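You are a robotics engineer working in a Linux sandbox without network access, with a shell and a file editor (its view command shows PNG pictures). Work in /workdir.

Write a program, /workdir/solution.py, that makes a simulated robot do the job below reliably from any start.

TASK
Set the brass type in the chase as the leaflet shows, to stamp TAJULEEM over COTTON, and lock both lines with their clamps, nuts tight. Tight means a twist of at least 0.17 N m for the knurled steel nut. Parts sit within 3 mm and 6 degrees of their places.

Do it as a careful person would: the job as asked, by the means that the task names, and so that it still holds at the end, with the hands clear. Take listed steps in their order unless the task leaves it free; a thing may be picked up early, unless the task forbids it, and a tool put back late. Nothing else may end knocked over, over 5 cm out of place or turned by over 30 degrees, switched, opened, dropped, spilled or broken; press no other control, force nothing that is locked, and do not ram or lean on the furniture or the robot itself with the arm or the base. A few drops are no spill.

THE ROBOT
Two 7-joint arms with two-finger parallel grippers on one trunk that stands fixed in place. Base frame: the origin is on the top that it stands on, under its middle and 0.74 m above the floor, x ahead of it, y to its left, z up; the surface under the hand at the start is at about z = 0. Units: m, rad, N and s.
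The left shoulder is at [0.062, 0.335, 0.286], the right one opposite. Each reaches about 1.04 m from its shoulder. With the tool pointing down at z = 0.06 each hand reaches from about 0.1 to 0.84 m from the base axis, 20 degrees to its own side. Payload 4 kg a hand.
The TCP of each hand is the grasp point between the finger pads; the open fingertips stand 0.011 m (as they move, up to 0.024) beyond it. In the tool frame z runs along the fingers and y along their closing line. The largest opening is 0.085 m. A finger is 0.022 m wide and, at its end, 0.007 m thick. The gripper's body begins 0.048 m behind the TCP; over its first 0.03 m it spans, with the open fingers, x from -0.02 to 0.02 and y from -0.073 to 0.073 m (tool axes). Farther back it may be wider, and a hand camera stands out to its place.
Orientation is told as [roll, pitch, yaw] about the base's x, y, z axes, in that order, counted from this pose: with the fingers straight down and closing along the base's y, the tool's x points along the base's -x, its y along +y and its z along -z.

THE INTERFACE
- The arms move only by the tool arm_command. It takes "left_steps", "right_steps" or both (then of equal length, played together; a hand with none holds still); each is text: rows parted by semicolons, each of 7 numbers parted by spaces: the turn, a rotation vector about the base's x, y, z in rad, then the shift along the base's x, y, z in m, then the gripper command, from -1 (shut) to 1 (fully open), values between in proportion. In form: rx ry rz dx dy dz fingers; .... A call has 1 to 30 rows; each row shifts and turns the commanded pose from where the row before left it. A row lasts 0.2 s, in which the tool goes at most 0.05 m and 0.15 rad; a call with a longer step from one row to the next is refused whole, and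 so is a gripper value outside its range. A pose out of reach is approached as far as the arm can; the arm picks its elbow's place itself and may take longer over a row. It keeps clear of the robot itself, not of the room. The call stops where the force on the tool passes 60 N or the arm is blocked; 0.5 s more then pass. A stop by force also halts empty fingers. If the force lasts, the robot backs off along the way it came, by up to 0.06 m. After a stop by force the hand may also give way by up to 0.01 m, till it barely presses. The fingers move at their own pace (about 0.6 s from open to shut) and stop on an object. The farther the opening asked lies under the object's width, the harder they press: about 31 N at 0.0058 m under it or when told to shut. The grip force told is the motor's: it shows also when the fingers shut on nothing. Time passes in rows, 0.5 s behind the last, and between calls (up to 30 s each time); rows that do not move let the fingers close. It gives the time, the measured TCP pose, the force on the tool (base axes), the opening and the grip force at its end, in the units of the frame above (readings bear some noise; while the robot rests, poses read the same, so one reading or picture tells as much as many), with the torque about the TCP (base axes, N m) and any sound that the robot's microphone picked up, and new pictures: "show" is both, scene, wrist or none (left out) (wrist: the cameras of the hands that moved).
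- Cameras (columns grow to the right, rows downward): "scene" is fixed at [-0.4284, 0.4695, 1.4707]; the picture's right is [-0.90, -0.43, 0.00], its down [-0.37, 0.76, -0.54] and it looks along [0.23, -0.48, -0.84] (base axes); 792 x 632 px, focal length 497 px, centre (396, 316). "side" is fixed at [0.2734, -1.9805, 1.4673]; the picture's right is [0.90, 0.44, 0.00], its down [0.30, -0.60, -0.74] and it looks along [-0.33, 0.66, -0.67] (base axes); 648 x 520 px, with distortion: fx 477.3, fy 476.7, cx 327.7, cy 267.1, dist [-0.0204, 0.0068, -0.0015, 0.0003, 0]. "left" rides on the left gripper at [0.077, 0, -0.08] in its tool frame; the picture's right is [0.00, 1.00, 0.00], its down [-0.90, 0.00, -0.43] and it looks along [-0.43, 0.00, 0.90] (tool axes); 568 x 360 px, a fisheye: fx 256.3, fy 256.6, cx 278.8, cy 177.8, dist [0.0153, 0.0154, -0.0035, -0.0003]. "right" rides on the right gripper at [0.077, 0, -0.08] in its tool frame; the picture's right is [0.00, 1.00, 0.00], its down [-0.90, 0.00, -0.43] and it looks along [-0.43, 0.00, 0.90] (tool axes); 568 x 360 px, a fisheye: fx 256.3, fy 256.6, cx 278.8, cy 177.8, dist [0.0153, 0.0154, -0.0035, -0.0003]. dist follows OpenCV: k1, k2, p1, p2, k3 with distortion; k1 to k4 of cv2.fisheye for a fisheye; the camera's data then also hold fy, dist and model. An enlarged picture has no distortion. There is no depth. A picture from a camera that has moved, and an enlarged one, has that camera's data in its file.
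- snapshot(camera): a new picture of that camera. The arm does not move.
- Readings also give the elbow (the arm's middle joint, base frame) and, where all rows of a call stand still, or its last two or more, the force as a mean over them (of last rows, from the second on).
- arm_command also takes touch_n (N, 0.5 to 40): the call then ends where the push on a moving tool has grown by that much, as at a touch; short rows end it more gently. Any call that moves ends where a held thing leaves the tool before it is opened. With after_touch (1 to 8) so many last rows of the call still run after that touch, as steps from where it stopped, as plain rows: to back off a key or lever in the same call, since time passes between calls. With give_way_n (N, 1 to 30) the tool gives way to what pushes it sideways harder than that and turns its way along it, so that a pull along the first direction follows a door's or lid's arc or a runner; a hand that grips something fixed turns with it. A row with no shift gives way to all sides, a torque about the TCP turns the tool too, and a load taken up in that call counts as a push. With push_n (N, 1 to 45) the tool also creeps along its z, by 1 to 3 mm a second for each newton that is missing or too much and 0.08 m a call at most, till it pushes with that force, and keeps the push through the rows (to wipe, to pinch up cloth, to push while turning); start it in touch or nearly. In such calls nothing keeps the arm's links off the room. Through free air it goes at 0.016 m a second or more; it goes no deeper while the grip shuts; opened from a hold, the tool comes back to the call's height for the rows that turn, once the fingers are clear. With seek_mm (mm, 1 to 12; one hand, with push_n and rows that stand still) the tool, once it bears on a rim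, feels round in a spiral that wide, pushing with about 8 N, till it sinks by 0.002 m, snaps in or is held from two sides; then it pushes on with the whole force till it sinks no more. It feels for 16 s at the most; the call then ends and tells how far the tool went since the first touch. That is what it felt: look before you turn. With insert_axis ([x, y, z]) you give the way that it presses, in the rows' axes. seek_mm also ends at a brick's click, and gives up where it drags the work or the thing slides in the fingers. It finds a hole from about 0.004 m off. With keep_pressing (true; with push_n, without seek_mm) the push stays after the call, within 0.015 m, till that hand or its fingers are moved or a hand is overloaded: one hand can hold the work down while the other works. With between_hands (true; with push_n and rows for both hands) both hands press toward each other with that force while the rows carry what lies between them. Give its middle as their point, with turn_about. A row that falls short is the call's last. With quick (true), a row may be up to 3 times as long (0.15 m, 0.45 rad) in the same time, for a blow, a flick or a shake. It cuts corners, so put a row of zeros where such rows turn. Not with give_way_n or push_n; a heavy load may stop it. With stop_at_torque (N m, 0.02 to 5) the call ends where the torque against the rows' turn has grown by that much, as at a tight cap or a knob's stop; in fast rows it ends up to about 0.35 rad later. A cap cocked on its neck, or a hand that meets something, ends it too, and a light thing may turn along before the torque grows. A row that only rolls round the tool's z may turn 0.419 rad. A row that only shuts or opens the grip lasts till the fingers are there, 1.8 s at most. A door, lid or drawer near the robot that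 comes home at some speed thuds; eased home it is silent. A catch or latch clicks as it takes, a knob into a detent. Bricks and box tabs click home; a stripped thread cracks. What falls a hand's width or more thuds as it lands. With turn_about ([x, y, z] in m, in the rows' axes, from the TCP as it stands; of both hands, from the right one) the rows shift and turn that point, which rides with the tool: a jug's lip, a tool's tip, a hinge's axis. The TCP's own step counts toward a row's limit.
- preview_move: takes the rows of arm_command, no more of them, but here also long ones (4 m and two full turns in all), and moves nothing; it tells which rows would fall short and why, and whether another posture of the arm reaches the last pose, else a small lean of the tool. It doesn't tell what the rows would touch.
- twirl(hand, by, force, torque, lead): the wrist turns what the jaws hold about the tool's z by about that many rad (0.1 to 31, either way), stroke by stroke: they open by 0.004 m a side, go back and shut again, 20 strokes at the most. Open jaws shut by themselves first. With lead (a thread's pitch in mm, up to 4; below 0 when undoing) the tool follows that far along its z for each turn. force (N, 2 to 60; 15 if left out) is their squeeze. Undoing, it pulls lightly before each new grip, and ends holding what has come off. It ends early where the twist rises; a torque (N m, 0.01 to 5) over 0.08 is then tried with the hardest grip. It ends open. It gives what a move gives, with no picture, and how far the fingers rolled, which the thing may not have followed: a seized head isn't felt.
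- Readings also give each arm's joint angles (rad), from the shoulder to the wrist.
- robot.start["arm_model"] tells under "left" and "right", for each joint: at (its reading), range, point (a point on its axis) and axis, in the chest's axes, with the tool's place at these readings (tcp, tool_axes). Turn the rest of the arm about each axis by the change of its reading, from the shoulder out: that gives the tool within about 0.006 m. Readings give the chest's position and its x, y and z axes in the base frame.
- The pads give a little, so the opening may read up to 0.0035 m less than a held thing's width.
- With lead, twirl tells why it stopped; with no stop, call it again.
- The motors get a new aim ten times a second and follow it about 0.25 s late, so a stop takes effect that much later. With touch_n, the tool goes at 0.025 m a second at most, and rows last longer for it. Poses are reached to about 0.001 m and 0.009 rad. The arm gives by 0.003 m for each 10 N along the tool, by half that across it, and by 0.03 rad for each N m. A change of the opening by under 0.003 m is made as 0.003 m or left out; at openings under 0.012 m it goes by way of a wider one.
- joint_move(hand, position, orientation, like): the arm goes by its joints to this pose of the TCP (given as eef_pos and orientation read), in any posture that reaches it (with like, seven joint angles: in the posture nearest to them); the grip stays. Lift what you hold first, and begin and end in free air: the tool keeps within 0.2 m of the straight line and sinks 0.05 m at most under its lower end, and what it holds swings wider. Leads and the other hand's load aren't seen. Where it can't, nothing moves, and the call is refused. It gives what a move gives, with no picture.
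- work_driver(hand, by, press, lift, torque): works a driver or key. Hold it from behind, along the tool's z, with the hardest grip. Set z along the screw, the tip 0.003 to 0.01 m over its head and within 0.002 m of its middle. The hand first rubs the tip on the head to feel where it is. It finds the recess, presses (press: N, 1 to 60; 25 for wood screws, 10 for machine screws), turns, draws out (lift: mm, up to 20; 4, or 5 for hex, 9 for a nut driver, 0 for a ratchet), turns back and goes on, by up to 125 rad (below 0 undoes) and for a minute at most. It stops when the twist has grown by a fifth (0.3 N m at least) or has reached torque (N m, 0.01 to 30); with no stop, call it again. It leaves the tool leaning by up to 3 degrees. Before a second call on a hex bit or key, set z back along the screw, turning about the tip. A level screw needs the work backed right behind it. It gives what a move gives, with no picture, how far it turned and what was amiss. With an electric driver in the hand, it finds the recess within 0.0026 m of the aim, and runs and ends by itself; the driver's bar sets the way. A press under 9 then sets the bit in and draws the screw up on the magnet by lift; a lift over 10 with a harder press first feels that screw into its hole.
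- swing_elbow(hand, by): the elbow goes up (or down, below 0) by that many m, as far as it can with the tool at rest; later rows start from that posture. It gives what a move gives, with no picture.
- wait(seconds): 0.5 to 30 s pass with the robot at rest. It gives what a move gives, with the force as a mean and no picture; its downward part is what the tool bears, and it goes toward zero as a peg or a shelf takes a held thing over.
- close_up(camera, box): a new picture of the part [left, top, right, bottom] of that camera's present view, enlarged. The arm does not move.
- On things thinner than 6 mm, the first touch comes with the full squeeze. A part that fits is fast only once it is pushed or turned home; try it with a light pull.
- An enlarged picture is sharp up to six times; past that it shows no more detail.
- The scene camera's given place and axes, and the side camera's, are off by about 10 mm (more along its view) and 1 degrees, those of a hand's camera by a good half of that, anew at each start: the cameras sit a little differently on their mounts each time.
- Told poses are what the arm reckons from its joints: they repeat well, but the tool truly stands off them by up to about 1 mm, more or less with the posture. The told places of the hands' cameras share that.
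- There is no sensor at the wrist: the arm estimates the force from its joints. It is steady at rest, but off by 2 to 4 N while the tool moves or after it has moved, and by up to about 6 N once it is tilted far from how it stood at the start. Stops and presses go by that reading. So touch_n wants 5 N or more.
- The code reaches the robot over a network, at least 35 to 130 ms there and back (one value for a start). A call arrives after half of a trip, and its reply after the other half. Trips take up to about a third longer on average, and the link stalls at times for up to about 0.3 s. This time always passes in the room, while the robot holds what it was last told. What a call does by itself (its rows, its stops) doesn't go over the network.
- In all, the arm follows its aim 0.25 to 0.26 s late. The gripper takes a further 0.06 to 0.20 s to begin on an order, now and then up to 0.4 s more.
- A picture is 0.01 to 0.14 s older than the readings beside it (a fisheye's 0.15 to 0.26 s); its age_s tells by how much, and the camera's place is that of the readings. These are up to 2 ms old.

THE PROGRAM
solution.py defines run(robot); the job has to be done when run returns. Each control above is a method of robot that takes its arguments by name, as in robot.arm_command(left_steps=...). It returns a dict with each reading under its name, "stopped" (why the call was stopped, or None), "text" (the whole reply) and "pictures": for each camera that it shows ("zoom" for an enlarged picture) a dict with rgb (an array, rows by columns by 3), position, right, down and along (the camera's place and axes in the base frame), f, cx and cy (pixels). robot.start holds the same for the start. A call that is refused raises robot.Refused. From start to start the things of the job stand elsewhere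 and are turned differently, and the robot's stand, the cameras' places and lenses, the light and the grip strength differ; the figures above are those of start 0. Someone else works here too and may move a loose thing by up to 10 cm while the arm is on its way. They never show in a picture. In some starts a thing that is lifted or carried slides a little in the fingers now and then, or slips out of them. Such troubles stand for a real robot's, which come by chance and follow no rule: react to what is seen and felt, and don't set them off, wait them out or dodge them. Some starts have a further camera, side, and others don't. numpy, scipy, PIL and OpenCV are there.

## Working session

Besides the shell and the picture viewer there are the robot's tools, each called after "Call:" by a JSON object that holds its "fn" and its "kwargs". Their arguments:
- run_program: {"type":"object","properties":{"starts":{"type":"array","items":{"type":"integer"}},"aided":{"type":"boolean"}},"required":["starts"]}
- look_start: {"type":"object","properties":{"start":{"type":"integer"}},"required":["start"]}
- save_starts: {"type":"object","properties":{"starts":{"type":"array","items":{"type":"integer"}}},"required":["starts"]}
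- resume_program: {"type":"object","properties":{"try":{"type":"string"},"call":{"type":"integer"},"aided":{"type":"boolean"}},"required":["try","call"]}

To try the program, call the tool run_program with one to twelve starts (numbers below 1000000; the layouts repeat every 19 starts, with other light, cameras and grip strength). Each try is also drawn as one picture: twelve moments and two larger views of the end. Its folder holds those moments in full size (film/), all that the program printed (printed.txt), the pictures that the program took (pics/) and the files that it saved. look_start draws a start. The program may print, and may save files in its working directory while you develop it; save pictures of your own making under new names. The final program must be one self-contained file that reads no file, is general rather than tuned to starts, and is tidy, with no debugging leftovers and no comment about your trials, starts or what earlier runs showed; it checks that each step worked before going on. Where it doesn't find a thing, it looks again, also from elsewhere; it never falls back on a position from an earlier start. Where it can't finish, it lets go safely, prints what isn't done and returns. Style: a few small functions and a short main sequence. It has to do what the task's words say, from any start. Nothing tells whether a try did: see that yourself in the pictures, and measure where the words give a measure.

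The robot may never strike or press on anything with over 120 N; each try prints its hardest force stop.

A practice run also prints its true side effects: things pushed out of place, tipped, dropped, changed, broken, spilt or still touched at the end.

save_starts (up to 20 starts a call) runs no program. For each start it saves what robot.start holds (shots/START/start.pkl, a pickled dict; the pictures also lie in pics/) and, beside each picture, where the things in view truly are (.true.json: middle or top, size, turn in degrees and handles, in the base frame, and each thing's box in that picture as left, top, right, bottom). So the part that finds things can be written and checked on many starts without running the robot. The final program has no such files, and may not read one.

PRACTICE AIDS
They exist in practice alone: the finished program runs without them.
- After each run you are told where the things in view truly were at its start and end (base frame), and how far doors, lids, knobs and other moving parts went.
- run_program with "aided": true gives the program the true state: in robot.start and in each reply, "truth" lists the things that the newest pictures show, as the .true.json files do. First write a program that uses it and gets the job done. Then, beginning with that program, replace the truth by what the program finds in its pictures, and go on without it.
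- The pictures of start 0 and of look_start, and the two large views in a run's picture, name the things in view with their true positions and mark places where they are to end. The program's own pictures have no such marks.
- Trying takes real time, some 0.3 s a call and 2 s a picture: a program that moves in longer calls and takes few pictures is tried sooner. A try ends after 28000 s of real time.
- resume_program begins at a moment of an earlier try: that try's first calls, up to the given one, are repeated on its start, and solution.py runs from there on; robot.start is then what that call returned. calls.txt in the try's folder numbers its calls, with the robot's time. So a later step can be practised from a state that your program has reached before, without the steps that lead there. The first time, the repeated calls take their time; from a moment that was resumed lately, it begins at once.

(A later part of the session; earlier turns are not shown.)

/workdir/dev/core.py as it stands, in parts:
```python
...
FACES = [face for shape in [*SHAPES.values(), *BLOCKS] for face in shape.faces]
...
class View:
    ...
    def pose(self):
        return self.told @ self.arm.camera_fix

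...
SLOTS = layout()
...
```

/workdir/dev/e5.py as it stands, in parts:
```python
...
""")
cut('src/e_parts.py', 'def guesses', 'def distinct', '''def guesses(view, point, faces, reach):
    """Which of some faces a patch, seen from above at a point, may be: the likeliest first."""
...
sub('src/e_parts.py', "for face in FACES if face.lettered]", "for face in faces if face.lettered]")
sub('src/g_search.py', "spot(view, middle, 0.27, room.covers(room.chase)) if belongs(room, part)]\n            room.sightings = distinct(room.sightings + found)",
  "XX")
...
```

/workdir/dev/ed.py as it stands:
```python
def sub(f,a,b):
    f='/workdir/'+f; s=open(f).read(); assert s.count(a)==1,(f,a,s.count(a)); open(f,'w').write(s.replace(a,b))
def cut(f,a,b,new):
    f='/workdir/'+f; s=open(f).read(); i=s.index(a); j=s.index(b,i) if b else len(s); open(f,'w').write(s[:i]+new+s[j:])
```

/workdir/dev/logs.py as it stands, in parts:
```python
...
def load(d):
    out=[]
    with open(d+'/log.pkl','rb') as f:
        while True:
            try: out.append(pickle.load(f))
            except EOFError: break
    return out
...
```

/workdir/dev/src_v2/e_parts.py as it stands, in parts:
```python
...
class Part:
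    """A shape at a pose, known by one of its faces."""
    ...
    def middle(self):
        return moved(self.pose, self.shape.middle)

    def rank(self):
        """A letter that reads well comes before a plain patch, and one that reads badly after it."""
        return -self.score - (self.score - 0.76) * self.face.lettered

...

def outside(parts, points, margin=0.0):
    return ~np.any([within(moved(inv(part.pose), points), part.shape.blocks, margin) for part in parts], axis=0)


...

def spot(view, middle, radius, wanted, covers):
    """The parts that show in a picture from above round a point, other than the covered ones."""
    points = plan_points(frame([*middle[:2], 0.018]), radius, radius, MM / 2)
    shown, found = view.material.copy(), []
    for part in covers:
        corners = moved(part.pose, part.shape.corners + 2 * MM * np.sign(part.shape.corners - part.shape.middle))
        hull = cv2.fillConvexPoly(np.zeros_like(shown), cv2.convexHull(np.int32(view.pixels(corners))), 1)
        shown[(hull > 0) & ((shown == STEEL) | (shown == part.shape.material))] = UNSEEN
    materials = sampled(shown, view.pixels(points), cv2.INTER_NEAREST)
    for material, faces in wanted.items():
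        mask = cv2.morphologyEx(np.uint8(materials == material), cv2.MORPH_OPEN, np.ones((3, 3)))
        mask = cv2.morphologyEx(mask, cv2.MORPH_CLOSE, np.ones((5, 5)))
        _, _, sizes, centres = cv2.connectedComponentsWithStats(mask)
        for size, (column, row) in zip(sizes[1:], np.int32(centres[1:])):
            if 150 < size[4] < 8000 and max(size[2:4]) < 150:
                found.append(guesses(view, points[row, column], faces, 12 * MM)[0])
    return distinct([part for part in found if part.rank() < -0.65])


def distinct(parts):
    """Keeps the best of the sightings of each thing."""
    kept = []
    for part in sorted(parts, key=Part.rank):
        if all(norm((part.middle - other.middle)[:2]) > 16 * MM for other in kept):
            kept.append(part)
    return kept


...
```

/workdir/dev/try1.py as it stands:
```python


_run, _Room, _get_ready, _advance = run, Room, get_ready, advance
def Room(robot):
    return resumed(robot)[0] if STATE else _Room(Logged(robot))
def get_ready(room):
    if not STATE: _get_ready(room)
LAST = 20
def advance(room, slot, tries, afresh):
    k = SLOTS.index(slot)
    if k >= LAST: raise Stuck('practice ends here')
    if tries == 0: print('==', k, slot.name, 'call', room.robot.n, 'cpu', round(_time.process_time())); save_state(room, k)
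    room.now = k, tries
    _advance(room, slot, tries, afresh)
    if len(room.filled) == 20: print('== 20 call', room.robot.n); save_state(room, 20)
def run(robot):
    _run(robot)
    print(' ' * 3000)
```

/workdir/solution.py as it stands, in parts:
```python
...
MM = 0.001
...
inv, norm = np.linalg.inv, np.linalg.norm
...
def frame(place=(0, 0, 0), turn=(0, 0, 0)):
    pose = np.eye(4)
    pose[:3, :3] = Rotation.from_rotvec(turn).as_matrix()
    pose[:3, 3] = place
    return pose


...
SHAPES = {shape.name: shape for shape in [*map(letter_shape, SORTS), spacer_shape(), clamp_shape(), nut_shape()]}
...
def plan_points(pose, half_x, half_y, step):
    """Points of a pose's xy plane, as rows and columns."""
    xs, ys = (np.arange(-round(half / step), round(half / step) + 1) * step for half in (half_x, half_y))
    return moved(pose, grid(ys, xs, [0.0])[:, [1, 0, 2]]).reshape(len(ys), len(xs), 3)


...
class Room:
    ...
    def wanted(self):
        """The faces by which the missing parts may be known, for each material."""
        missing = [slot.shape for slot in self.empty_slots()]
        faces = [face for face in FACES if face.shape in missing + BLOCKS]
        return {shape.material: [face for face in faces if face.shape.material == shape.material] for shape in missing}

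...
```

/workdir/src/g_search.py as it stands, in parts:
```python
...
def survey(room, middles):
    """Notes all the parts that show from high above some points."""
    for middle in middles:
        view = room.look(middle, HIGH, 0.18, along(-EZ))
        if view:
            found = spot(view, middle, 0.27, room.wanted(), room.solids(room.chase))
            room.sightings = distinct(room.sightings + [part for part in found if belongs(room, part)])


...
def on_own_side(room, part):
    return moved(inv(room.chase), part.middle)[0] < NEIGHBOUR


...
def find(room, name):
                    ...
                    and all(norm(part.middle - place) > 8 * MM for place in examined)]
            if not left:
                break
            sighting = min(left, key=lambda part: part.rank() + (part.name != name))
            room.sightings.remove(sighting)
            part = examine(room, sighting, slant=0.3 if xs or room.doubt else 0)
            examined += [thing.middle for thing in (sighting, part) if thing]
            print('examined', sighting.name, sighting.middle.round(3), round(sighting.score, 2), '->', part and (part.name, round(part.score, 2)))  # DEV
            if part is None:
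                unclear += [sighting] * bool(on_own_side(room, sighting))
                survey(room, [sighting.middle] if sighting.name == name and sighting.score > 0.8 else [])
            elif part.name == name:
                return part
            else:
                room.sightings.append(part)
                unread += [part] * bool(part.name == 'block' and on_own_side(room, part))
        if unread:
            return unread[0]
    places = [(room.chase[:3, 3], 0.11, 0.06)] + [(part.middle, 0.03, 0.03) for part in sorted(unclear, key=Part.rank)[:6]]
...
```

View /workdir/m1.png

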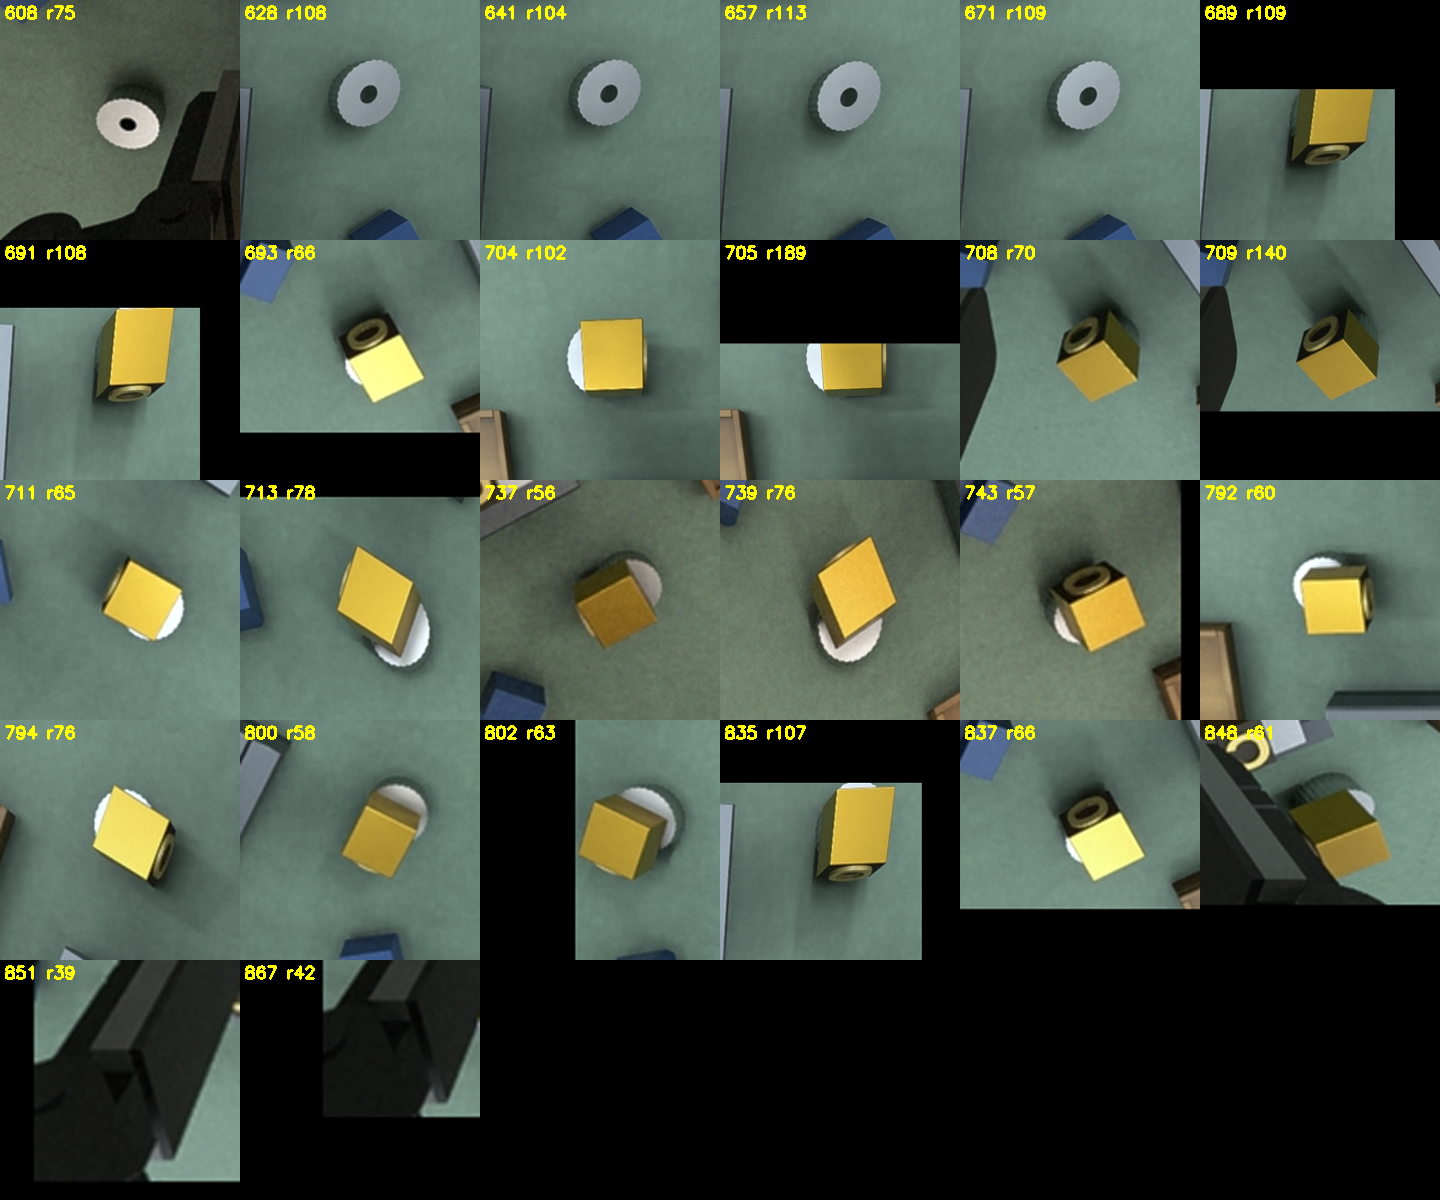

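```bash
cd /workdir && sed -n 590,668p runs/058_start302/calls.txt | awk '{printf "%s:%s:%s  ", $1,$2,$4}'; echo; ls runs/058_start302/pics | grep png | sort -n | awk -F_ '$1>655 && $1<725' | tr '\n' ' '; cat src/f_room.py; cat src/d_view.py; cat src/e_qfallen.py
```

```text
590:832.0:arm_command  591:832.1:close_up  592:832.2:close_up  593:834.3:arm_command  594:834.4:close_up  595:834.5:snapshot  596:836.1:arm_command  597:836.2:close_up  598:836.5:snapshot  599:841.7:arm_command  600:841.8:close_up  601:842.7:arm_command  602:844.6:arm_command  603:845.6:arm_command  604:847.0:arm_command  605:851.9:arm_command  606:852.0:close_up  607:852.1:close_up  608:853.2:arm_command  609:855.0:arm_command  610:856.0:arm_command  611:857.0:arm_command  612:858.0:arm_command  613:858.9:arm_command  614:860.1:arm_command  615:861.1:arm_command  616:862.1:arm_command  617:863.1:arm_command  618:864.1:arm_command  619:865.3:arm_command  620:865.4:close_up  621:865.5:close_up  622:867.4:arm_command  623:867.5:close_up  624:867.6:snapshot  625:869.2:arm_command  626:869.3:close_up  627:869.6:snapshot  628:872.6:arm_command  629:872.7:close_up  630:873.6:arm_command  631:875.4:arm_command  632:876.4:arm_command  633:877.8:arm_command  634:879.5:arm_command  635:880.5:arm_command  636:881.7:arm_command  637:883.6:arm_command  638:883.7:close_up  639:887.4:arm_command  640:887.5:close_up  641:892.5:arm_command  642:892.6:close_up  643:897.0:arm_command  644:897.1:close_up  645:910.2:arm_command  646:910.3:close_up  647:910.5:close_up  648:912.0:arm_command  649:912.1:close_up  650:912.3:close_up  651:913.8:arm_command  652:913.9:close_up  653:914.1:close_up  654:920.8:arm_command  655:922.2:arm_command  656:922.3:close_up  657:922.5:close_up  658:924.8:arm_command  659:924.8:close_up  660:928.0:arm_command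  661:928.1:close_up  662:934.1:arm_command  663:934.1:close_up  664:934.3:snapshot  665:937.1:arm_command  666:937.2:close_up  667:937.3:snapshot  668:942.7:arm_command  
656_zoom.png 657_zoom.png 671_zoom.png 672_zoom.png 674_zoom.png 675_left.png 677_zoom.png 678_left.png 680_zoom.png 689_zoom.png 691_zoom.png 693_zoom.png 695_zoom.png 698_zoom.png 699_zoom.png 701_zoom.png 702_zoom.png 704_zoom.png 705_zoom.png 708_zoom.png 709_zoom.png 711_zoom.png 713_zoom.png 715_zoom.png 716_left.png 718_zoom.png 719_left.png 721_zoom.png 722_left.png 724_zoom.png 

# ---------------------------------------------------------------- getting about

SWEEP = 0.062    # fingertips clear all that lies on the bench at this height of the TCP
LEAFLET = 0.21, 0.29, 1.75    # half width, height and slope
TRAY_WALL = 0.011
PATIENCE = 7000    # s
LOOK, HIGH = 0.17, 0.38    # distances of a close look and of an overview
HAND_POINTS = np.r_[
    grid([-0.011, 0.011], [-0.025, 0.025], [0.02]), grid([-0.02, 0.02], [-0.07, 0, 0.07], [-0.02, -0.07]),
    grid([0.06, 0.1], [-0.025, 0.025], [-0.06, -0.1]), grid([0.09], [-0.05, 0.05], [-0.15, -0.19]),
    [(x, y, z) for x, y in circle(0, 0, 0.045, 6) for z in (-0.1, -0.2, -0.33)]]


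class Room:
    """The two arms and the tall things that they have to keep away from."""

    def __init__(self, robot):
        self.robot = robot
        self.arms = [Arm(robot, name, self.wall_gap) for name in ('left', 'right')]
        self.middle = self.leaflet = self.chase = None
        self.sightings, self.filled, self.load = [], [], None
        self.doubt, self.chance = 0.0, np.random.default_rng(0)

    def wall_gap(self, points):
        """How far points are from the walls by the bench; until that is found, from walls next to the shoulders."""
        if self.middle is None:
            return 0.44 - np.abs(points[..., 1])
        x, y, _ = np.moveaxis(moved(inv(self.middle), points), -1, 0)
        return np.minimum(x + 0.61, 0.44 - y)

    def clearance(self, poses, hand=HAND_POINTS):
        """How far the hand is, in each pose, from the leaflet, the robot's columns and the work place's borders."""
        points = all_moved(poses, hand)
        x, y, z = np.moveaxis(moved(inv(self.middle), points), -1, 0)
        side, back, up = np.moveaxis(moved(inv(self.leaflet), points), -1, 0)
        gaps = [np.max([np.abs(side) - LEAFLET[0], (up - LEAFLET[2] * back) / 2, z - LEAFLET[1]], axis=0),
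                np.max([0.54 - x, (z - LEAFLET[2] * (y - 0.07)) / 2, z - LEAFLET[1]], axis=0),
                np.maximum(0.49 - x, z - 0.07), x + 0.6, 0.38 - y, points[..., 0] + 0.1,
                norm(points[..., :2], axis=-1) - np.where(z < 0.15, 0.065, 0.045)]
        column = np.where(hand[:, 2] > 0, 0.055, 0.069)    # only the fingertips may come close
        gaps += [norm(points[..., :2] - arm.shoulder[:2], axis=-1) - column for arm in self.arms]
        return np.min(gaps, axis=(0, 2))

    def empty_slots(self):
        return [slot for slot in SLOTS if slot not in self.filled]

    def wanted(self):
        """The faces by which the missing parts may be known, for each material."""
        missing = [slot.shape for slot in self.empty_slots()]
        faces = [face for face in FACES if face.shape in missing + BLOCKS]
        return {shape.material: [face for face in faces if face.shape.material == shape.material] for shape in missing}

    def covers(self, chase):
        """The parts that are in their slots."""
        return [slot.at(chase @ slot.pose) for slot in self.filled]

    def solids(self, chase):
        return [Part(CHASE.faces[0], chase), *self.covers(chase)]

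    def free(self, points, views):
        """Which points are in open air: above everything, or with bare bench or tray showing behind them."""
        free = points[..., 2] > 0.08
        points = points[~free]
        height = points[..., 2] - BENCH_TOP
        lowness = np.max([sampled(view.lowness, view.pixels(points), cv2.INTER_NEAREST) for view in views], axis=0)
        tallest = np.where(moved(inv(self.middle), points)[..., 0] > 0.46, 0.08, 0.04)
        floor = np.choose(lowness, [tallest, TRAY_WALL, 0])
        on_chase = (np.abs(moved(inv(self.chase), points)[..., :2]) < CHASE.high[:2] + 4 * MM).all(-1)
        clear = height > np.where(on_chase, 0, floor) + 1.2 * MM
        clear[on_chase] &= outside(self.solids(self.chase), points[on_chase], 1.2 * MM)
        free[~free] = clear
        return free

    def effort(self, arm, poses, hand=HAND_POINTS):
        """What it costs to bring the hand to each pose; 9 and more where it can't be done."""
        strain, gap, elbow = arm.strain(poses), self.clearance(poses, hand), arm.elbow_room(poses)
        turn = np.arccos(np.clip((np.einsum('nij,ij->n', poses[:, :3, :3], arm.pose[:3, :3]) - 1) / 2, -1, 1))
        lean = np.arccos(np.clip(-poses[:, 2, 2], -1, 1))
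        barred = (strain > 1) | (gap < 0.004) | (lean > 1.15) | (elbow < ELBOW) | (not arm.usable)
        return (9 * barred + 0.5 * np.minimum(strain, 1) + 15 * np.maximum(0.03 - gap, 0) + arm.distrust(poses)
                + np.maximum(lean, 3 * lean - 1.6) + 8 * np.maximum(0.16 - elbow, 0) + (0.4 if arm.parked else 0.07 * turn))

    def route(self, arm, start, goal):
        """The lowest path from one pose to another that is clear and in reach, or None."""
        for height, inward in itertools.product((SWEEP + 0.02, 0.15, 0.23, 0.33), (0, 0.1)):
            above = [start.copy(), goal.copy()]
            for pose in above:
                if pose[2, 3] < height:
                    toward = (arm.shoulder - pose[:3, 3]) * [1, 1, 0]
                    pose[:3, 3] += inward * toward / norm(toward) + (height - pose[2, 3]) * EZ
            roll = arm.roll if start is arm.pose else arm.posture(start)[2]
            path = np.concatenate([arm.way(start, above[0]), arm.wound_way(*above, roll), arm.way(above[1], goal)])
            gap = np.minimum(self.clearance(path), arm.elbow_room(path) - ELBOW + 0.015)
            if gap.min() > min(0.015, gap[0] - 0.002, gap[-1] - 0.002) and arm.posture(path)[0].max() < 0.722:
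                return path
        return None

    def park(self, arm):
        """Takes a hand up to its rest. By a wall the arm first rises unfolded, so that the elbow doesn't swing out."""
        out = arm.wrist(arm.pose) * [1, 1, 0]
        radius, out = norm(out), out / norm(out)
        raised = frame([*(arm.shoulder + 0.43 * out)[:2], 0.45], lean_and_yaw(arm.pose)[1] * EZ) @ DOWN
        for goal in (raised if arm.elbow_room(arm.rest) < 0.2 else arm.rest, arm.rest):
            path = self.route(arm, arm.pose, goal)
            if path is None or not arm.follow(path, rest=0):
                print('park eases', self.robot.n, path is None)  # DEV
                ease = np.clip(0.42 - radius, -0.06, 0.06) * out
                arm.follow([frame(ease + max(z - arm.pose[2, 3], 0) * EZ) @ arm.pose for z in (0.16, 0.45)])
            if arm.pose[2, 3] > 0.15:
                arm.untwist(arm.rest)
            if arm.pose[2, 3] > 0.5:
                break
        arm.parked = arm.pose[2, 3] > 0.4
        if not arm.parked:
            raise Trouble(f'the {arm.name} arm could not get out of the way')

    def travel(self, arm, goal):
        """Brings one hand to a pose in free air, after parking the other; tells whether it got there."""
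        if arm.clock > PATIENCE and not self.load:
            raise Stuck('it takes too long')
        for other in self.arms:
            if other is not arm and not other.parked:
                self.park(other)
        for again in (False, True):
            if (again or abs(arm.joints[2]) > 1.3) and not self.load:
                self.park(arm)
            path, last = self.route(arm, arm.pose, goal), arm.parked or self.load
            if path is not None:
                arm.parked = False
                arm.follow(path, rest=2)
                if arm.settle(goal):
                    return True
            if last:
                break
        arm.misses.append(goal)
        return False

    def look(self, point, distance, radius, cost, arms=None):
        """An enlarged picture of a point; cost(rays, poses) rates the lines of sight."""
        poses = LOOKING.copy()
        rays = np.einsum('nij,nj->ni', poses[:, :3, :3], SIGHTS)
        poses[:, :3, 3] = point - distance * rays - poses[:, :3, :3] @ LENS
        lowest = (poses[:, 2, :3] @ HAND_POINTS.T).min(1) + poses[:, 2, 3]
        behind_post = norm(point[:2] + rays[:, :2] * (0.1 - point[2]) / rays[:, 2:], axis=1) < 0.085
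        arms, common = arms or self.arms, cost(rays, poses) + 9 * (lowest < 0.05) + 2 * behind_post
        costs = np.array([self.effort(arm, poses) + common for arm in arms])
        for _ in range(6):
            which, best = np.unravel_index(costs.argmin(), costs.shape)
            arms[which].grip = WIDEST
            if costs[which, best] < 9 and self.travel(arms[which], poses[best]):
                return arms[which].view(point, radius)
            costs[which, norm(poses[:, :3, 3] - poses[best, :3, 3], axis=1) < 0.05] = 99
        return None


def looking_poses():
    """Turns of the tool, each with a line of sight in the tool's frame that passes above the fingers."""
    leans = [(0, 0, 0)] + [(size * np.cos(a), size * np.sin(a), 0) for size in (0.3, 0.6) for a in np.arange(8) * np.pi / 4]
    turns = [frame(turn=lean) @ frame(turn=yaw * EZ) @ DOWN for lean in leans for yaw in np.arange(12) * np.pi / 6]
    sights = np.array([(0, 0, 1), (-0.22, 0, 1), (-0.47, 0, 1), (-0.2, 0.45, 1), (-0.2, -0.45, 1)])
    sights /= norm(sights, axis=1, keepdims=True)
    return np.repeat(turns, len(sights), axis=0), np.tile(sights, (len(turns), 1))


LOOKING, SIGHTS = looking_poses()
TURNS = LOOKING[::5]


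def along(direction, weight=2.0):
    return lambda rays, poses: weight * norm(rays - np.divide(direction, norm(direction)), axis=1)


def aside(view, point):
    """Rates lines of sight to a point by how well they pair with that of a view."""
    first = (point - view.pose[:3, 3]) / norm(point - view.pose[:3, 3])
    return lambda rays, poses: 4 * np.abs(norm(rays - first, axis=1) - 0.46) + 1 + rays[:, 2]


# ---------------------------------------------------------------- pictures

# Log ratios of red and of blue to green, counted from those of the bench.
TINTS = [(BENCH, 0, 0), (STEEL, 0.14, 0.12), (STEEL, 0.13, 0.22), (STEEL, 0.2, 0.05),
         (BLUE, -0.08, 0.43), (BLUE, -0.02, 0.3), (WOOD, 0.32, -0.08), (WOOD, 0.37, -0.19), (WOOD, 0.43, -0.33),
         (BRASS, 0.23, -0.24), (BRASS, 0.2, -0.5), (BRASS, 0.3, -0.55), (BRASS, 0.3, -0.85), (BRASS, 0.6, -1.1),
         (OTHER, 0.8, 0.05), (OTHER, 0.47, -0.56)]


def camera_pose(picture):
    pose = frame(picture['position'])
    pose[:3, :3] = Rotation.from_matrix(np.c_[picture['right'], picture['down'], picture['along']]).as_matrix()
    return pose


def lens_pixels(picture, local):
    """Where points, given in the camera's frame, show in the picture."""
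    if picture.get('model') == 'fisheye':
        side = np.hypot(local[..., :1], local[..., 1:2]) + 1e-9
        angle = np.arctan2(side, local[..., 2:])
        scale = angle * (1 + sum(k * angle ** (2 * i + 2) for i, k in enumerate(picture['dist']))) / side
    else:
        scale = 1 / np.maximum(local[..., 2:], 1e-4)
    return local[..., :2] * scale * [picture['f'], picture.get('fy', picture['f'])] + [picture['cx'], picture['cy']]


def sampled(image, pixels, mode=cv2.INTER_LINEAR):
    flat = np.clip(pixels.reshape(-1, 2), -9, 9999).astype(np.float32)
    padded = np.resize(flat, (len(flat) // 1024 + 1, 1024, 2))
    values = cv2.remap(image, padded, None, mode).reshape(-1, *image.shape[2:])
    return values[:len(flat)].reshape(pixels.shape[:-1] + image.shape[2:])


class View:
    def __init__(self, arm, picture):
        self.arm, self.picture, self.told = arm, picture, camera_pose(picture)
        self.tool, self.fingers = arm.pose, finger_boxes(arm.opening)
        rgb = cv2.GaussianBlur(picture['rgb'].astype(np.float32), (0, 0), 0.8)
        self.image = np.log(rgb + 10)
        red, green, blue = cv2.split(self.image)
        greenish = (green - red > 0.08) & (green - blue > -0.03) & (green > 3.7)
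        if greenish.mean() > 0.03:
            arm.bench_colour = np.median(self.image[greenish], axis=0)
        red, green, blue = cv2.split(self.image - arm.bench_colour)
        self.light, self.red, self.blue = green, red - green, blue - green
        nearest = np.argmin([(self.red - r) ** 2 + (self.blue - b) ** 2 for _, r, b in TINTS], axis=0)
        self.material = np.uint8([material for material, _, _ in TINTS])[nearest]
        self.material[(rgb[..., 1] > 235) & (rgb[..., 2] < rgb[..., 1] - 12) & (self.blue < 0.09)] = BRASS    # glare

    @property
    def pose(self):
        return self.told @ self.arm.camera_fix

    def on_level(self, point, height):
        """Where the line of sight through a point reaches a height."""
        eye = self.pose[:3, 3]
        return eye + (point - eye) * (height - eye[2]) / (point[2] - eye[2])

    def pixels(self, points):
        return lens_pixels(self.picture, moved(inv(self.pose), points))

    def at(self, image, points):
        return sampled(image, self.pixels(points))

    def material_at(self, points):
        return sampled(self.material, self.pixels(points), cv2.INTER_NEAREST)

    def lowness(self):
        """2 where the bench shows, 1 where a tray does, 0 for all else."""
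        width = int(2.5 * MM * self.picture['f'] / self.pose[2, 3]) | 1
        lowness = np.uint8(2 * (self.material == BENCH) + (self.material == WOOD))
        return cv2.morphologyEx(lowness, cv2.MORPH_CLOSE, np.ones((width, width)))


def plan_points(pose, half_x, half_y, step):
    """Points of a pose's xy plane, as rows and columns."""
    xs, ys = (np.arange(-round(half / step), round(half / step) + 1) * step for half in (half_x, half_y))
    return moved(pose, grid(ys, xs, [0.0])[:, [1, 0, 2]]).reshape(len(ys), len(xs), 3)


# ---------------------------------------------------------------- finding a part that lies any way up

BINS = 12    # directions of edges that are told apart


def edge_maps(image):
    """For each direction, how plainly an edge runs that way near each point; at half the picture's size."""
    dx, dy = (cv2.Sobel(image, -1, *order).reshape(*image.shape[:2], -1) / 8 for order in [(1, 0), (0, 1)])
    xx, xy, yy = (cv2.GaussianBlur((a * b).sum(-1), (0, 0), 0.8) for a, b in [(dx, dx), (dx, dy), (dy, dy)])
    maps = [((s * s * xx - 2 * s * c * xy + c * c * yy) / (xx + yy + 5e-5)) ** 8
            for c, s in np.float32(circle(0, 0, 1, 2 * BINS)[:BINS])]
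    return np.array([cv2.GaussianBlur(cv2.dilate(values, np.ones((3, 3))), (0, 0), 1)[::2, ::2] for values in maps])


def edge_pixels(view, pose, shape, seen):
    """Where some of a shape's edge points show, and the edge's run at each."""
    points = moved(pose, shape.points[seen])
    pixels = view.pixels(points)
    return pixels, view.pixels(points + MM * shape.tangents[seen] @ pose[:3, :3].T) - pixels


def bin_of(angles):
    return np.int32(np.round(angles * BINS / np.pi)) % BINS


def new_edges(view, known):
    """Edge maps of a picture, with the edges of the known parts toned down."""
    drawing = np.zeros(view.image.shape[:2], np.uint8)
    for part in known:
        seen = showing(view, part.pose, part.shape, [other for other in known if other is not part])
        pixels, runs = edge_pixels(view, part.pose, part.shape, seen)
        lines = np.stack([pixels - part.shape.step / 2 * runs, pixels + part.shape.step / 2 * runs], 1)
        cv2.polylines(drawing, np.int32(16 * lines), False, 255, 1, cv2.LINE_AA, 4)
    return edge_maps(view.image) * (1 - 0.75 * edge_maps(cv2.GaussianBlur(drawing / np.float32(255), (0, 0), 0.8)))


def outlook_turns(shape, count=340):
    """Turns that show a shape from every side that makes a difference."""
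    heights, angles = 1 - (2 * np.arange(count) + 1) / count, np.arange(count) * 2.39996
    sights = np.c_[np.sqrt(1 - heights ** 2)[:, None] * np.c_[np.cos(angles), np.sin(angles)], heights]
    firsts = np.argmax([sights @ pose[:3, :3] @ [0.8, 0.5, 0.3] for pose in shape.alike], axis=0) == 0
    turns = [Rotation.align_vectors([EZ], [sight])[0].as_rotvec() for sight in sights[firsts]]
    return [frame(turn=turn) @ frame(-shape.middle) for turn in turns]


def map_cells(view, maps, points):
    """The columns and the rows of a view's edge maps at which points show."""
    return np.moveaxis(np.clip(np.int32(view.pixels(points) / 2 + 0.5), 0, np.subtract(maps.shape[:0:-1], 1)), -1, 0)


def outline_matches(view, maps, shape, area):
    """Poses, with the middle at one of the area's points, in which the shape's edges meet new ones in one picture."""
    depth, (columns, rows) = np.median(moved(inv(view.pose), area)[:, 2]), map_cells(view, maps, area)
    scale = view.picture['f'] / depth / 2
    edge = int(0.6 * scale * norm(shape.size)) + 3
    levels = np.pad(np.uint8(4.5 * maps), [(0, 0), (edge, edge), (edge, edge)])[:, rows.min():, columns.min():]
    rows, columns = rows - rows.min(), columns - columns.min()
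    windows = np.lib.stride_tricks.sliding_window_view(levels, (rows.max() + 1, columns.max() + 1), (1, 2))
    found = []
    for turn in outlook_turns(shape):
        seen = np.flatnonzero(~crosses(moved(inv(turn), -depth * EZ), shape.points, shape.core))
        seen = seen[np.linspace(0, len(seen) - 1, 48).astype(int)]
        points, runs = moved(turn, shape.points[seen]), shape.tangents[seen] @ turn[:2, :3].T
        offsets = scale * (points[:, 0] + 1j * points[:, 1]) * depth / (depth + points[:, 2])
        for angle in np.arange(4 * BINS) * np.pi / (2 * BINS):
            at = offsets * np.exp(1j * angle) + (edge + 0.5) * (1 + 1j)
            bins = bin_of(np.arctan2(runs[:, 1], runs[:, 0]) + angle)
            sums = windows[bins, np.int32(at.imag), np.int32(at.real)].sum(0, dtype=np.uint8)[rows, columns]
            found.append((int(sums.max()), sums.argmax(), angle, turn))
    for _, index, angle, turn in sorted(found, key=lambda item: -item[0])[:200]:
        ray = moved(inv(view.pose), area[index])
        yield view.pose @ frame(ray, np.cross(EZ, ray / norm(ray))) @ frame(turn=angle * EZ) @ turn


def edge_support(views, maps, shape, pose, shifts):
    """How much of the shape's edges lie on new edges in the pictures, for each of some shifts of its pose."""
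    shares = []
    for view, values in zip(views, maps):
        seen = showing(view, pose, shape)
        runs = edge_pixels(view, pose, shape, seen)[1]
        columns, rows = map_cells(view, values, moved(pose, shape.points[seen]) + shifts[:, None])
        shares.append(values[bin_of(np.arctan2(runs[:, 1], runs[:, 0])), rows, columns].sum(1) / (seen.sum() + 10))
    return np.mean(shares, axis=0)


def has_room(shape, views, known, pose, shifts):
    """For each shift of a pose: whether the shape is clear of the known parts and no bench shows through it."""
    points = moved(pose, shape.inside) + shifts[:, None]
    apart = np.mean(outside(known, points) & (points[..., 2] > 0), axis=-1) > 0.92
    return apart & np.all([np.mean(view.material_at(points) == BENCH, axis=-1) < 0.8 for view in views], axis=0)


def locate(shape, views, known, area):
    """The likeliest pose of a shape that lies over an area, among known parts, from pictures of several sides."""
    maps = [new_edges(view, known) for view in views]

    def rated(pose, shifts):
        support = edge_support(views, maps, shape, pose, shifts) * has_room(shape, views, known, pose, shifts)
        return Part(shape.faces[0], frame(shifts[support.argmax()]) @ pose, support.max())

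    tries = []
    for view, values in zip(views, maps):
        for pose in outline_matches(view, values, shape, area):
            middle = moved(pose, shape.middle)
            tries.append(rated(pose, np.array([view.on_level(middle, z) - middle for z in np.arange(6, 46, 1.5) * MM])))
    parts = [fitted(part, views, covers=known, on_bench=False, shake=0.2 * MM) for part in sorted(tries, key=Part.rank)[:20]]
    for part in parts:
        part.score = (part.score + rated(part.pose, np.zeros((1, 3))).score) / 2
    return min(parts, key=Part.rank)
```

```bash
cd /workdir && dev/build.sh dev/try1.py 2>&1 | tail -2; cat dev/build.sh; echo "LAST = 0" >> solution.py; tail -3 solution.py
```

```text
cat: dev/dev/try1.py: No such file or directory
1859 dev/core.py
#!/bin/bash
# usage: build.sh [tail]  -> core.py (clean) and solution.py (clean + dev tail)
cd /workdir
cat src/*.py > dev/core.py
if [ -n "$1" ]; then cat dev/core.py dev/logger.py dev/$1 > solution.py; else cp dev/core.py solution.py; fi
python3 -m py_compile solution.py && wc -l dev/core.py
    return room, k
STATE = None
LAST = 0
```

```bash
cd /workdir && python3 - <<'PY'
import sys; sys.path.insert(0,'dev')
from ed import sub
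sub('src/e_parts.py','''def spot(view, middle, radius, wanted, covers):
    """The parts that show in a picture from above round a point, other than the covered ones."""
    points = plan_points(frame([*middle[:2], 0.018]), radius, radius, MM / 2)
''','''def spot(view, middle, wanted, covers):
    """The parts that show in a picture from above round a point, other than the covered ones; two may touch."""
    found = patches(view, middle, wanted, covers, 150)
    return distinct(found + patches(view, middle, wanted, covers + found, 500))


def patches(view, middle, wanted, covers, least):
    """The likeliest part for each patch of a wanted material that has more than some number of cells."""
    points = plan_points(frame([*middle[:2], 0.018]), 0.27, 0.27, MM / 2)
''')
sub('src/e_parts.py',"if 150 < size[4] < 8000 and","if least < size[4] < 8000 and")
sub('src/e_parts.py',"    return distinct([part for part in found if part.rank() < -0.65])","    return [part for part in found if part.rank() < -0.65]")
sub('src/e_parts.py','''    """Keeps the best of the sightings of each thing."""
    kept = []
    for part in sorted(parts, key=Part.rank):
        if all(norm((part.middle - other.middle)[:2]) > 16 * MM for other in kept):
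''','''    """Keeps the best of the sightings of each thing; things of two materials may lie on each other."""
    kept = []
    for part in sorted(parts, key=Part.rank):
        if all(apart(part, other) > 16 * MM for other in kept if other.shape.material == part.shape.material):
''')
sub('src/e_parts.py','''def outside(parts, points''','''def apart(part, other):
    return norm((part.middle - other.middle)[:2])


def outside(parts, points''')
sub('src/g_search.py',"spot(view, middle, 0.27, room.wanted(),","spot(view, middle, room.wanted(),")
sub('src/g_search.py','''            if part is None:
                unclear += [sighting] * bool(on_own_side(room, sighting))
                survey(''','''            if (part is None or apart(part, sighting) > 14 * MM) and on_own_side(room, sighting):
                unclear.append(sighting)
            if part is None:
                survey(''')
PY
grep -n "apart" src/*.py; dev/build.sh try1.py; echo "LAST = 0" >> solution.py
```

```text
src/e_parts.py:32:def apart(part, other):
src/e_parts.py:96:        if all(apart(part, other) > 16 * MM for other in kept if other.shape.material == part.shape.material):
src/e_qfallen.py:5:BINS = 12    # directions of edges that are told apart
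src/e_qfallen.py:91:    apart = np.mean(outside(known, points) & (points[..., 2] > 0), axis=-1) > 0.92
src/e_qfallen.py:92:    return apart & np.all([np.mean(view.material_at(points) == BENCH, axis=-1) < 0.8 for view in views], axis=0)
src/g_search.py:222:            if (part is None or apart(part, sighting) > 14 * MM) and on_own_side(room, sighting):
src/h_handle.py:49:        apart = face - offsets[:, None]
src/h_handle.py:50:        touching = (np.abs(apart[..., 0]) < 0.011) & (apart[..., 1] < 0)
src/z_main.py:78:    """Takes each unlocked line apart again, as far as the first part that is out of place."""
1870 dev/core.py
```

```bash
cd /workdir && sed -i 's/def apart(part, other)/def spacing(part, other)/; s/all(apart(part, other)/all(spacing(part, other)/' src/e_parts.py && sed -i 's/or apart(part, sighting)/or spacing(part, sighting)/' src/g_search.py && grep -n "spacing" src/*.py; dev/build.sh try1.py; echo "LAST = 1" >> solution.py; sed -i 's/^LAST = 20$/LAST = 20/' solution.py; tail -3 solution.py
```

```text
src/e_parts.py:32:def spacing(part, other):
src/e_parts.py:96:        if all(spacing(part, other) > 16 * MM for other in kept if other.shape.material == part.shape.material):
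src/g_search.py:222:            if (part is None or spacing(part, sighting) > 14 * MM) and on_own_side(room, sighting):
1870 dev/core.py
    _run(robot)
    print(' ' * 3000)
LAST = 1
```

Call:
{"fn": "run_program", "kwargs": {"starts": [302], "aided": false}}

```text
start 302: the program ran to its end; ended at 159 s after 80 calls; force stops 0; side effects: none; picture: runs/059_start302/film.png
truly, at the start (base frame, m): brass t letter middle [0.233, -0.242, 0.012], turned -144.0 degrees; brass a letter middle [0.156, 0.227, 0.012], turned -27.0 degrees; brass j letter middle [0.557, 0.455, 0.012], turned 19.0 degrees; brass u letter middle [0.465, -0.081, 0.012], turned -101.0 degrees; brass l letter middle [0.463, 0.23, 0.012], turned 75.0 degrees; brass e letter middle [0.15, -0.142, 0.012], turned 177.0 degrees; brass e letter middle [0.107, -0.095, 0.012], turned -14.0 degrees; brass m letter middle [0.439, -0.035, 0.012], turned -93.0 degrees; blue wedge clamp middle [0.216, 0.326, 0.01], turned -53.0 degrees; blank spacer middle [0.193, 0.141, 0.01], turned -74.0 degrees; brass c letter middle [0.143, 0.297, 0.012], turned 69.0 degrees; brass o letter middle [0.21, -0.13, 0.012], turned 64.0 degrees; brass t letter middle [0.299, 0.514, 0.012], turned -62.0 degrees; brass t letter middle [0.226, -0.17, 0.012], turned 44.0 degrees; brass o letter middle [0.265, 0.123, 0.012], turned 101.0 degrees; brass n letter middle [0.167, -0.213, 0.012], turned 161.0 degrees
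truly, at the end (base frame, m): brass t letter middle [0.381, 0.001, 0.02], turned -90.0 degrees; brass a letter middle [0.156, 0.227, 0.012], turned -27.0 degrees; brass j letter middle [0.557, 0.455, 0.012], turned 19.0 degrees; brass u letter middle [0.465, -0.081, 0.012], turned -101.0 degrees; brass l letter middle [0.463, 0.23, 0.012], turned 75.0 degrees; brass e letter middle [0.15, -0.142, 0.012], turned 177.0 degrees; brass e letter middle [0.107, -0.095, 0.012], turned -14.0 degrees; brass m letter middle [0.439, -0.035, 0.012], turned -93.0 degrees; blue wedge clamp middle [0.216, 0.326, 0.01], turned -53.0 degrees; blank spacer middle [0.193, 0.141, 0.01], turned -74.0 degrees; brass c letter middle [0.143, 0.297, 0.012], turned 69.0 degrees; brass o letter middle [0.21, -0.13, 0.012], turned 64.0 degrees; brass t letter middle [0.299, 0.514, 0.012], turned -62.0 degrees; brass t letter middle [0.226, -0.17, 0.012], turned 44.0 degrees; brass o letter middle [0.265, 0.123, 0.012], turned 101.0 degrees; brass n letter middle [0.167, -0.213, 0.012], turned 161.0 degrees
```

```bash
cd /workdir && cat > dev/fake_state.py <<'PY'
# usage: fake_state.py run k filled -> STATE of slot k of a logged run, but with so many slots filled, for resuming a clean run
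import sys,pickle,base64,zlib
sys.path.insert(0,'/workdir/dev')
from core import *
f=open(f'/workdir/runs/{sys.argv[1]}/log.pkl','rb'); k=int(sys.argv[2]); filled=int(sys.argv[3]); got=None
while True:
    try: name,kw,r=pickle.load(f)
    except EOFError: break
    if name=='note' and r[0]=='state': got=list(r[1:])
    if got and got[1]==k: break
st=got[2]; st['locked']=[(s.name,s.pose) for s in SLOTS[:filled]]
need={s.name for s in SLOTS[filled+1:]}-{SLOTS[filled].name}
st['sightings']=[s for s in st['sightings'] if FACES[s[0]].shape.name in need]
print([(FACES[f].shape.name,p[:2,3].round(3).tolist(),round(s,2)) for f,p,s in st['sightings']])
open('/workdir/solution.py','a').write(f'''
STATE = {base64.b64encode(zlib.compress(pickle.dumps(tuple(got))))!r}
_resumed = resumed
def resumed(robot):
    room, k = _resumed(robot)
    for arm in room.arms: arm.aim, arm.parked, arm.grip = arm.pose, arm.pose[2, 3] > 0.55, arm.opening
    return room, k
''')
PY
dev/build.sh try1.py; echo "LAST = 15" >> solution.py; python3 dev/fake_state.py 059_start302 0 13; python3 - <<'PY'
import pickle
f=open('/workdir/runs/059_start302/log.pkl','rb')
while True:
    try: name,kw,r=pickle.load(f)
    except EOFError: break
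    if name=='note' and r[0]=='state': print(r[1],r[2],len(r[3]['sightings']))
PY
```

```text
1870 dev/core.py
[]
27 0 0
```

```bash
cd /workdir && cat >> solution.py <<'PY'
_resumed2 = resumed
def resumed(robot):
    room, k = _resumed2(robot)
    room.sightings.append(Part(SHAPES['nut'].faces[0], frame([0.262, -0.003, 0.001]), 0.95))
    return room, k
PY
python3 -m py_compile solution.py
```

```text
(no output)
```

Call:
{"fn": "resume_program", "kwargs": {"try": "058_start302", "call": 653}}

```text
start 302: the program ran to its end; ended at 1136 s after 141 calls; force stops 0; side effects: none; picture: runs/060_start302/film.png
truly, at the start (base frame, m): brass t letter middle [0.233, -0.242, 0.012], turned -144.0 degrees; brass a letter middle [0.156, 0.227, 0.012], turned -27.0 degrees; brass j letter middle [0.557, 0.455, 0.012], turned 19.0 degrees; brass u letter middle [0.465, -0.081, 0.012], turned -101.0 degrees; brass l letter middle [0.463, 0.23, 0.012], turned 75.0 degrees; brass e letter middle [0.15, -0.142, 0.012], turned 177.0 degrees; brass e letter middle [0.107, -0.095, 0.012], turned -14.0 degrees; brass m letter middle [0.439, -0.035, 0.012], turned -93.0 degrees; blue wedge clamp middle [0.216, 0.326, 0.01], turned -53.0 degrees; blank spacer middle [0.193, 0.141, 0.01], turned -74.0 degrees; brass c letter middle [0.143, 0.297, 0.012], turned 69.0 degrees; brass o letter middle [0.21, -0.13, 0.012], turned 64.0 degrees; brass t letter middle [0.299, 0.514, 0.012], turned -62.0 degrees; brass t letter middle [0.226, -0.17, 0.012], turned 44.0 degrees; brass o letter middle [0.265, 0.123, 0.012], turned 101.0 degrees; brass n letter middle [0.167, -0.213, 0.012], turned 161.0 degrees
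truly, at the end (base frame, m): brass t letter middle [0.381, 0.001, 0.02], turned -90.0 degrees; brass a letter middle [0.381, 0.016, 0.02], turned -90.0 degrees; brass j letter middle [0.381, 0.03, 0.02], turned -90.0 degrees; brass u letter middle [0.381, 0.043, 0.02], turned -90.0 degrees; brass l letter middle [0.381, 0.057, 0.02], turned -90.0 degrees; brass e letter middle [0.381, 0.07, 0.02], turned -90.0 degrees; brass e letter middle [0.381, 0.083, 0.02], turned -90.0 degrees; brass m letter middle [0.381, 0.1, 0.02], turned -90.0 degrees; blue wedge clamp middle [0.216, 0.326, 0.01], turned -53.0 degrees; blank spacer middle [0.329, -0.001, 0.018], turned -90.0 degrees; brass c letter middle [0.329, 0.012, 0.02], turned -90.0 degrees; brass o letter middle [0.329, 0.073, 0.02], turned 90.0 degrees; brass t letter middle [0.329, 0.044, 0.02], turned -90.0 degrees; brass t letter middle [0.329, 0.058, 0.02], turned -90.0 degrees; brass o letter middle [0.329, 0.028, 0.02], turned 90.0 degrees; brass n letter middle [0.329, 0.09, 0.02], turned -90.0 degrees
```

```bash
cd /workdir && cut -c1-160 runs/060_start302/printed.txt | grep -v '^ *$' | head -50
```

```text
== 13 O call 27 cpu 1
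examined N [ 0.167 -0.214  0.015] 0.94 -> ('N', np.float64(0.93))
examined block [ 0.211 -0.324  0.014] 0.82 -> None
examined block [ 0.246 -0.339  0.014] 0.7 -> None
examined block [ 0.262 -0.007  0.014] 0.7 -> ('O', np.float64(0.8))
shift False [0.269 0.119 0.004]
take right 2.11 seen 0.83 [-0.1 -0.1  0.3]
gripped 20.8 20.8 [-0.0005  0.0003 -0.0002]
examined O [0.265 0.121 0.014] 1.0 -> ('O', np.float64(0.85))
take right 0.7 seen 0.86 [ 0.1  0.3 -0.3]
gripped 20.8 20.8 [ 0.0004  0.0001 -0.0007]
aim 0.79 [-0.7  0.4 -0.2] [-0.1  0.7  0. ] chase 0.58 [ 0.3 -0.3  0.1] [-0.04 -0.07 -0.03]
  floor [-5.  -0.3  0.9] [-0.9 -0.3  5.5]
  slid [-0.6 -0.1  3. ] [-0.3  2.6 -1.4]
sits O 0.79 [-0.2 -0.2  0.6] [-0.4 -0.2 -0.2]
== 14 N call 133 cpu 28
examined N [ 0.167 -0.213  0.012] 0.93 -> ('N', np.float64(0.89))
take left 0.95 seen 0.89 [-0.3 -0.   0.3]
gripped 20.8 20.8 [ 0.0001  0.0006 -0.    ]
aim 0.82 [ 0.5 -0.5  0.2] [ 0.  -0.7 -0. ] chase 0.53 [-0.1  0.8  0.3] [-0.01  0.01  0.03]
  floor [-5.   0.2  0.5] [0.5 0.9 8.4]
  slid [0.1 0.1 1.5] [0.8 4.  2.2]
sits N 0.81 [-0.2  0.   0.6] [-0.1  0.3 -0.1]
Stopped, as practice ends here. Not done: spacer, clamp, clamp, nut, nut
```

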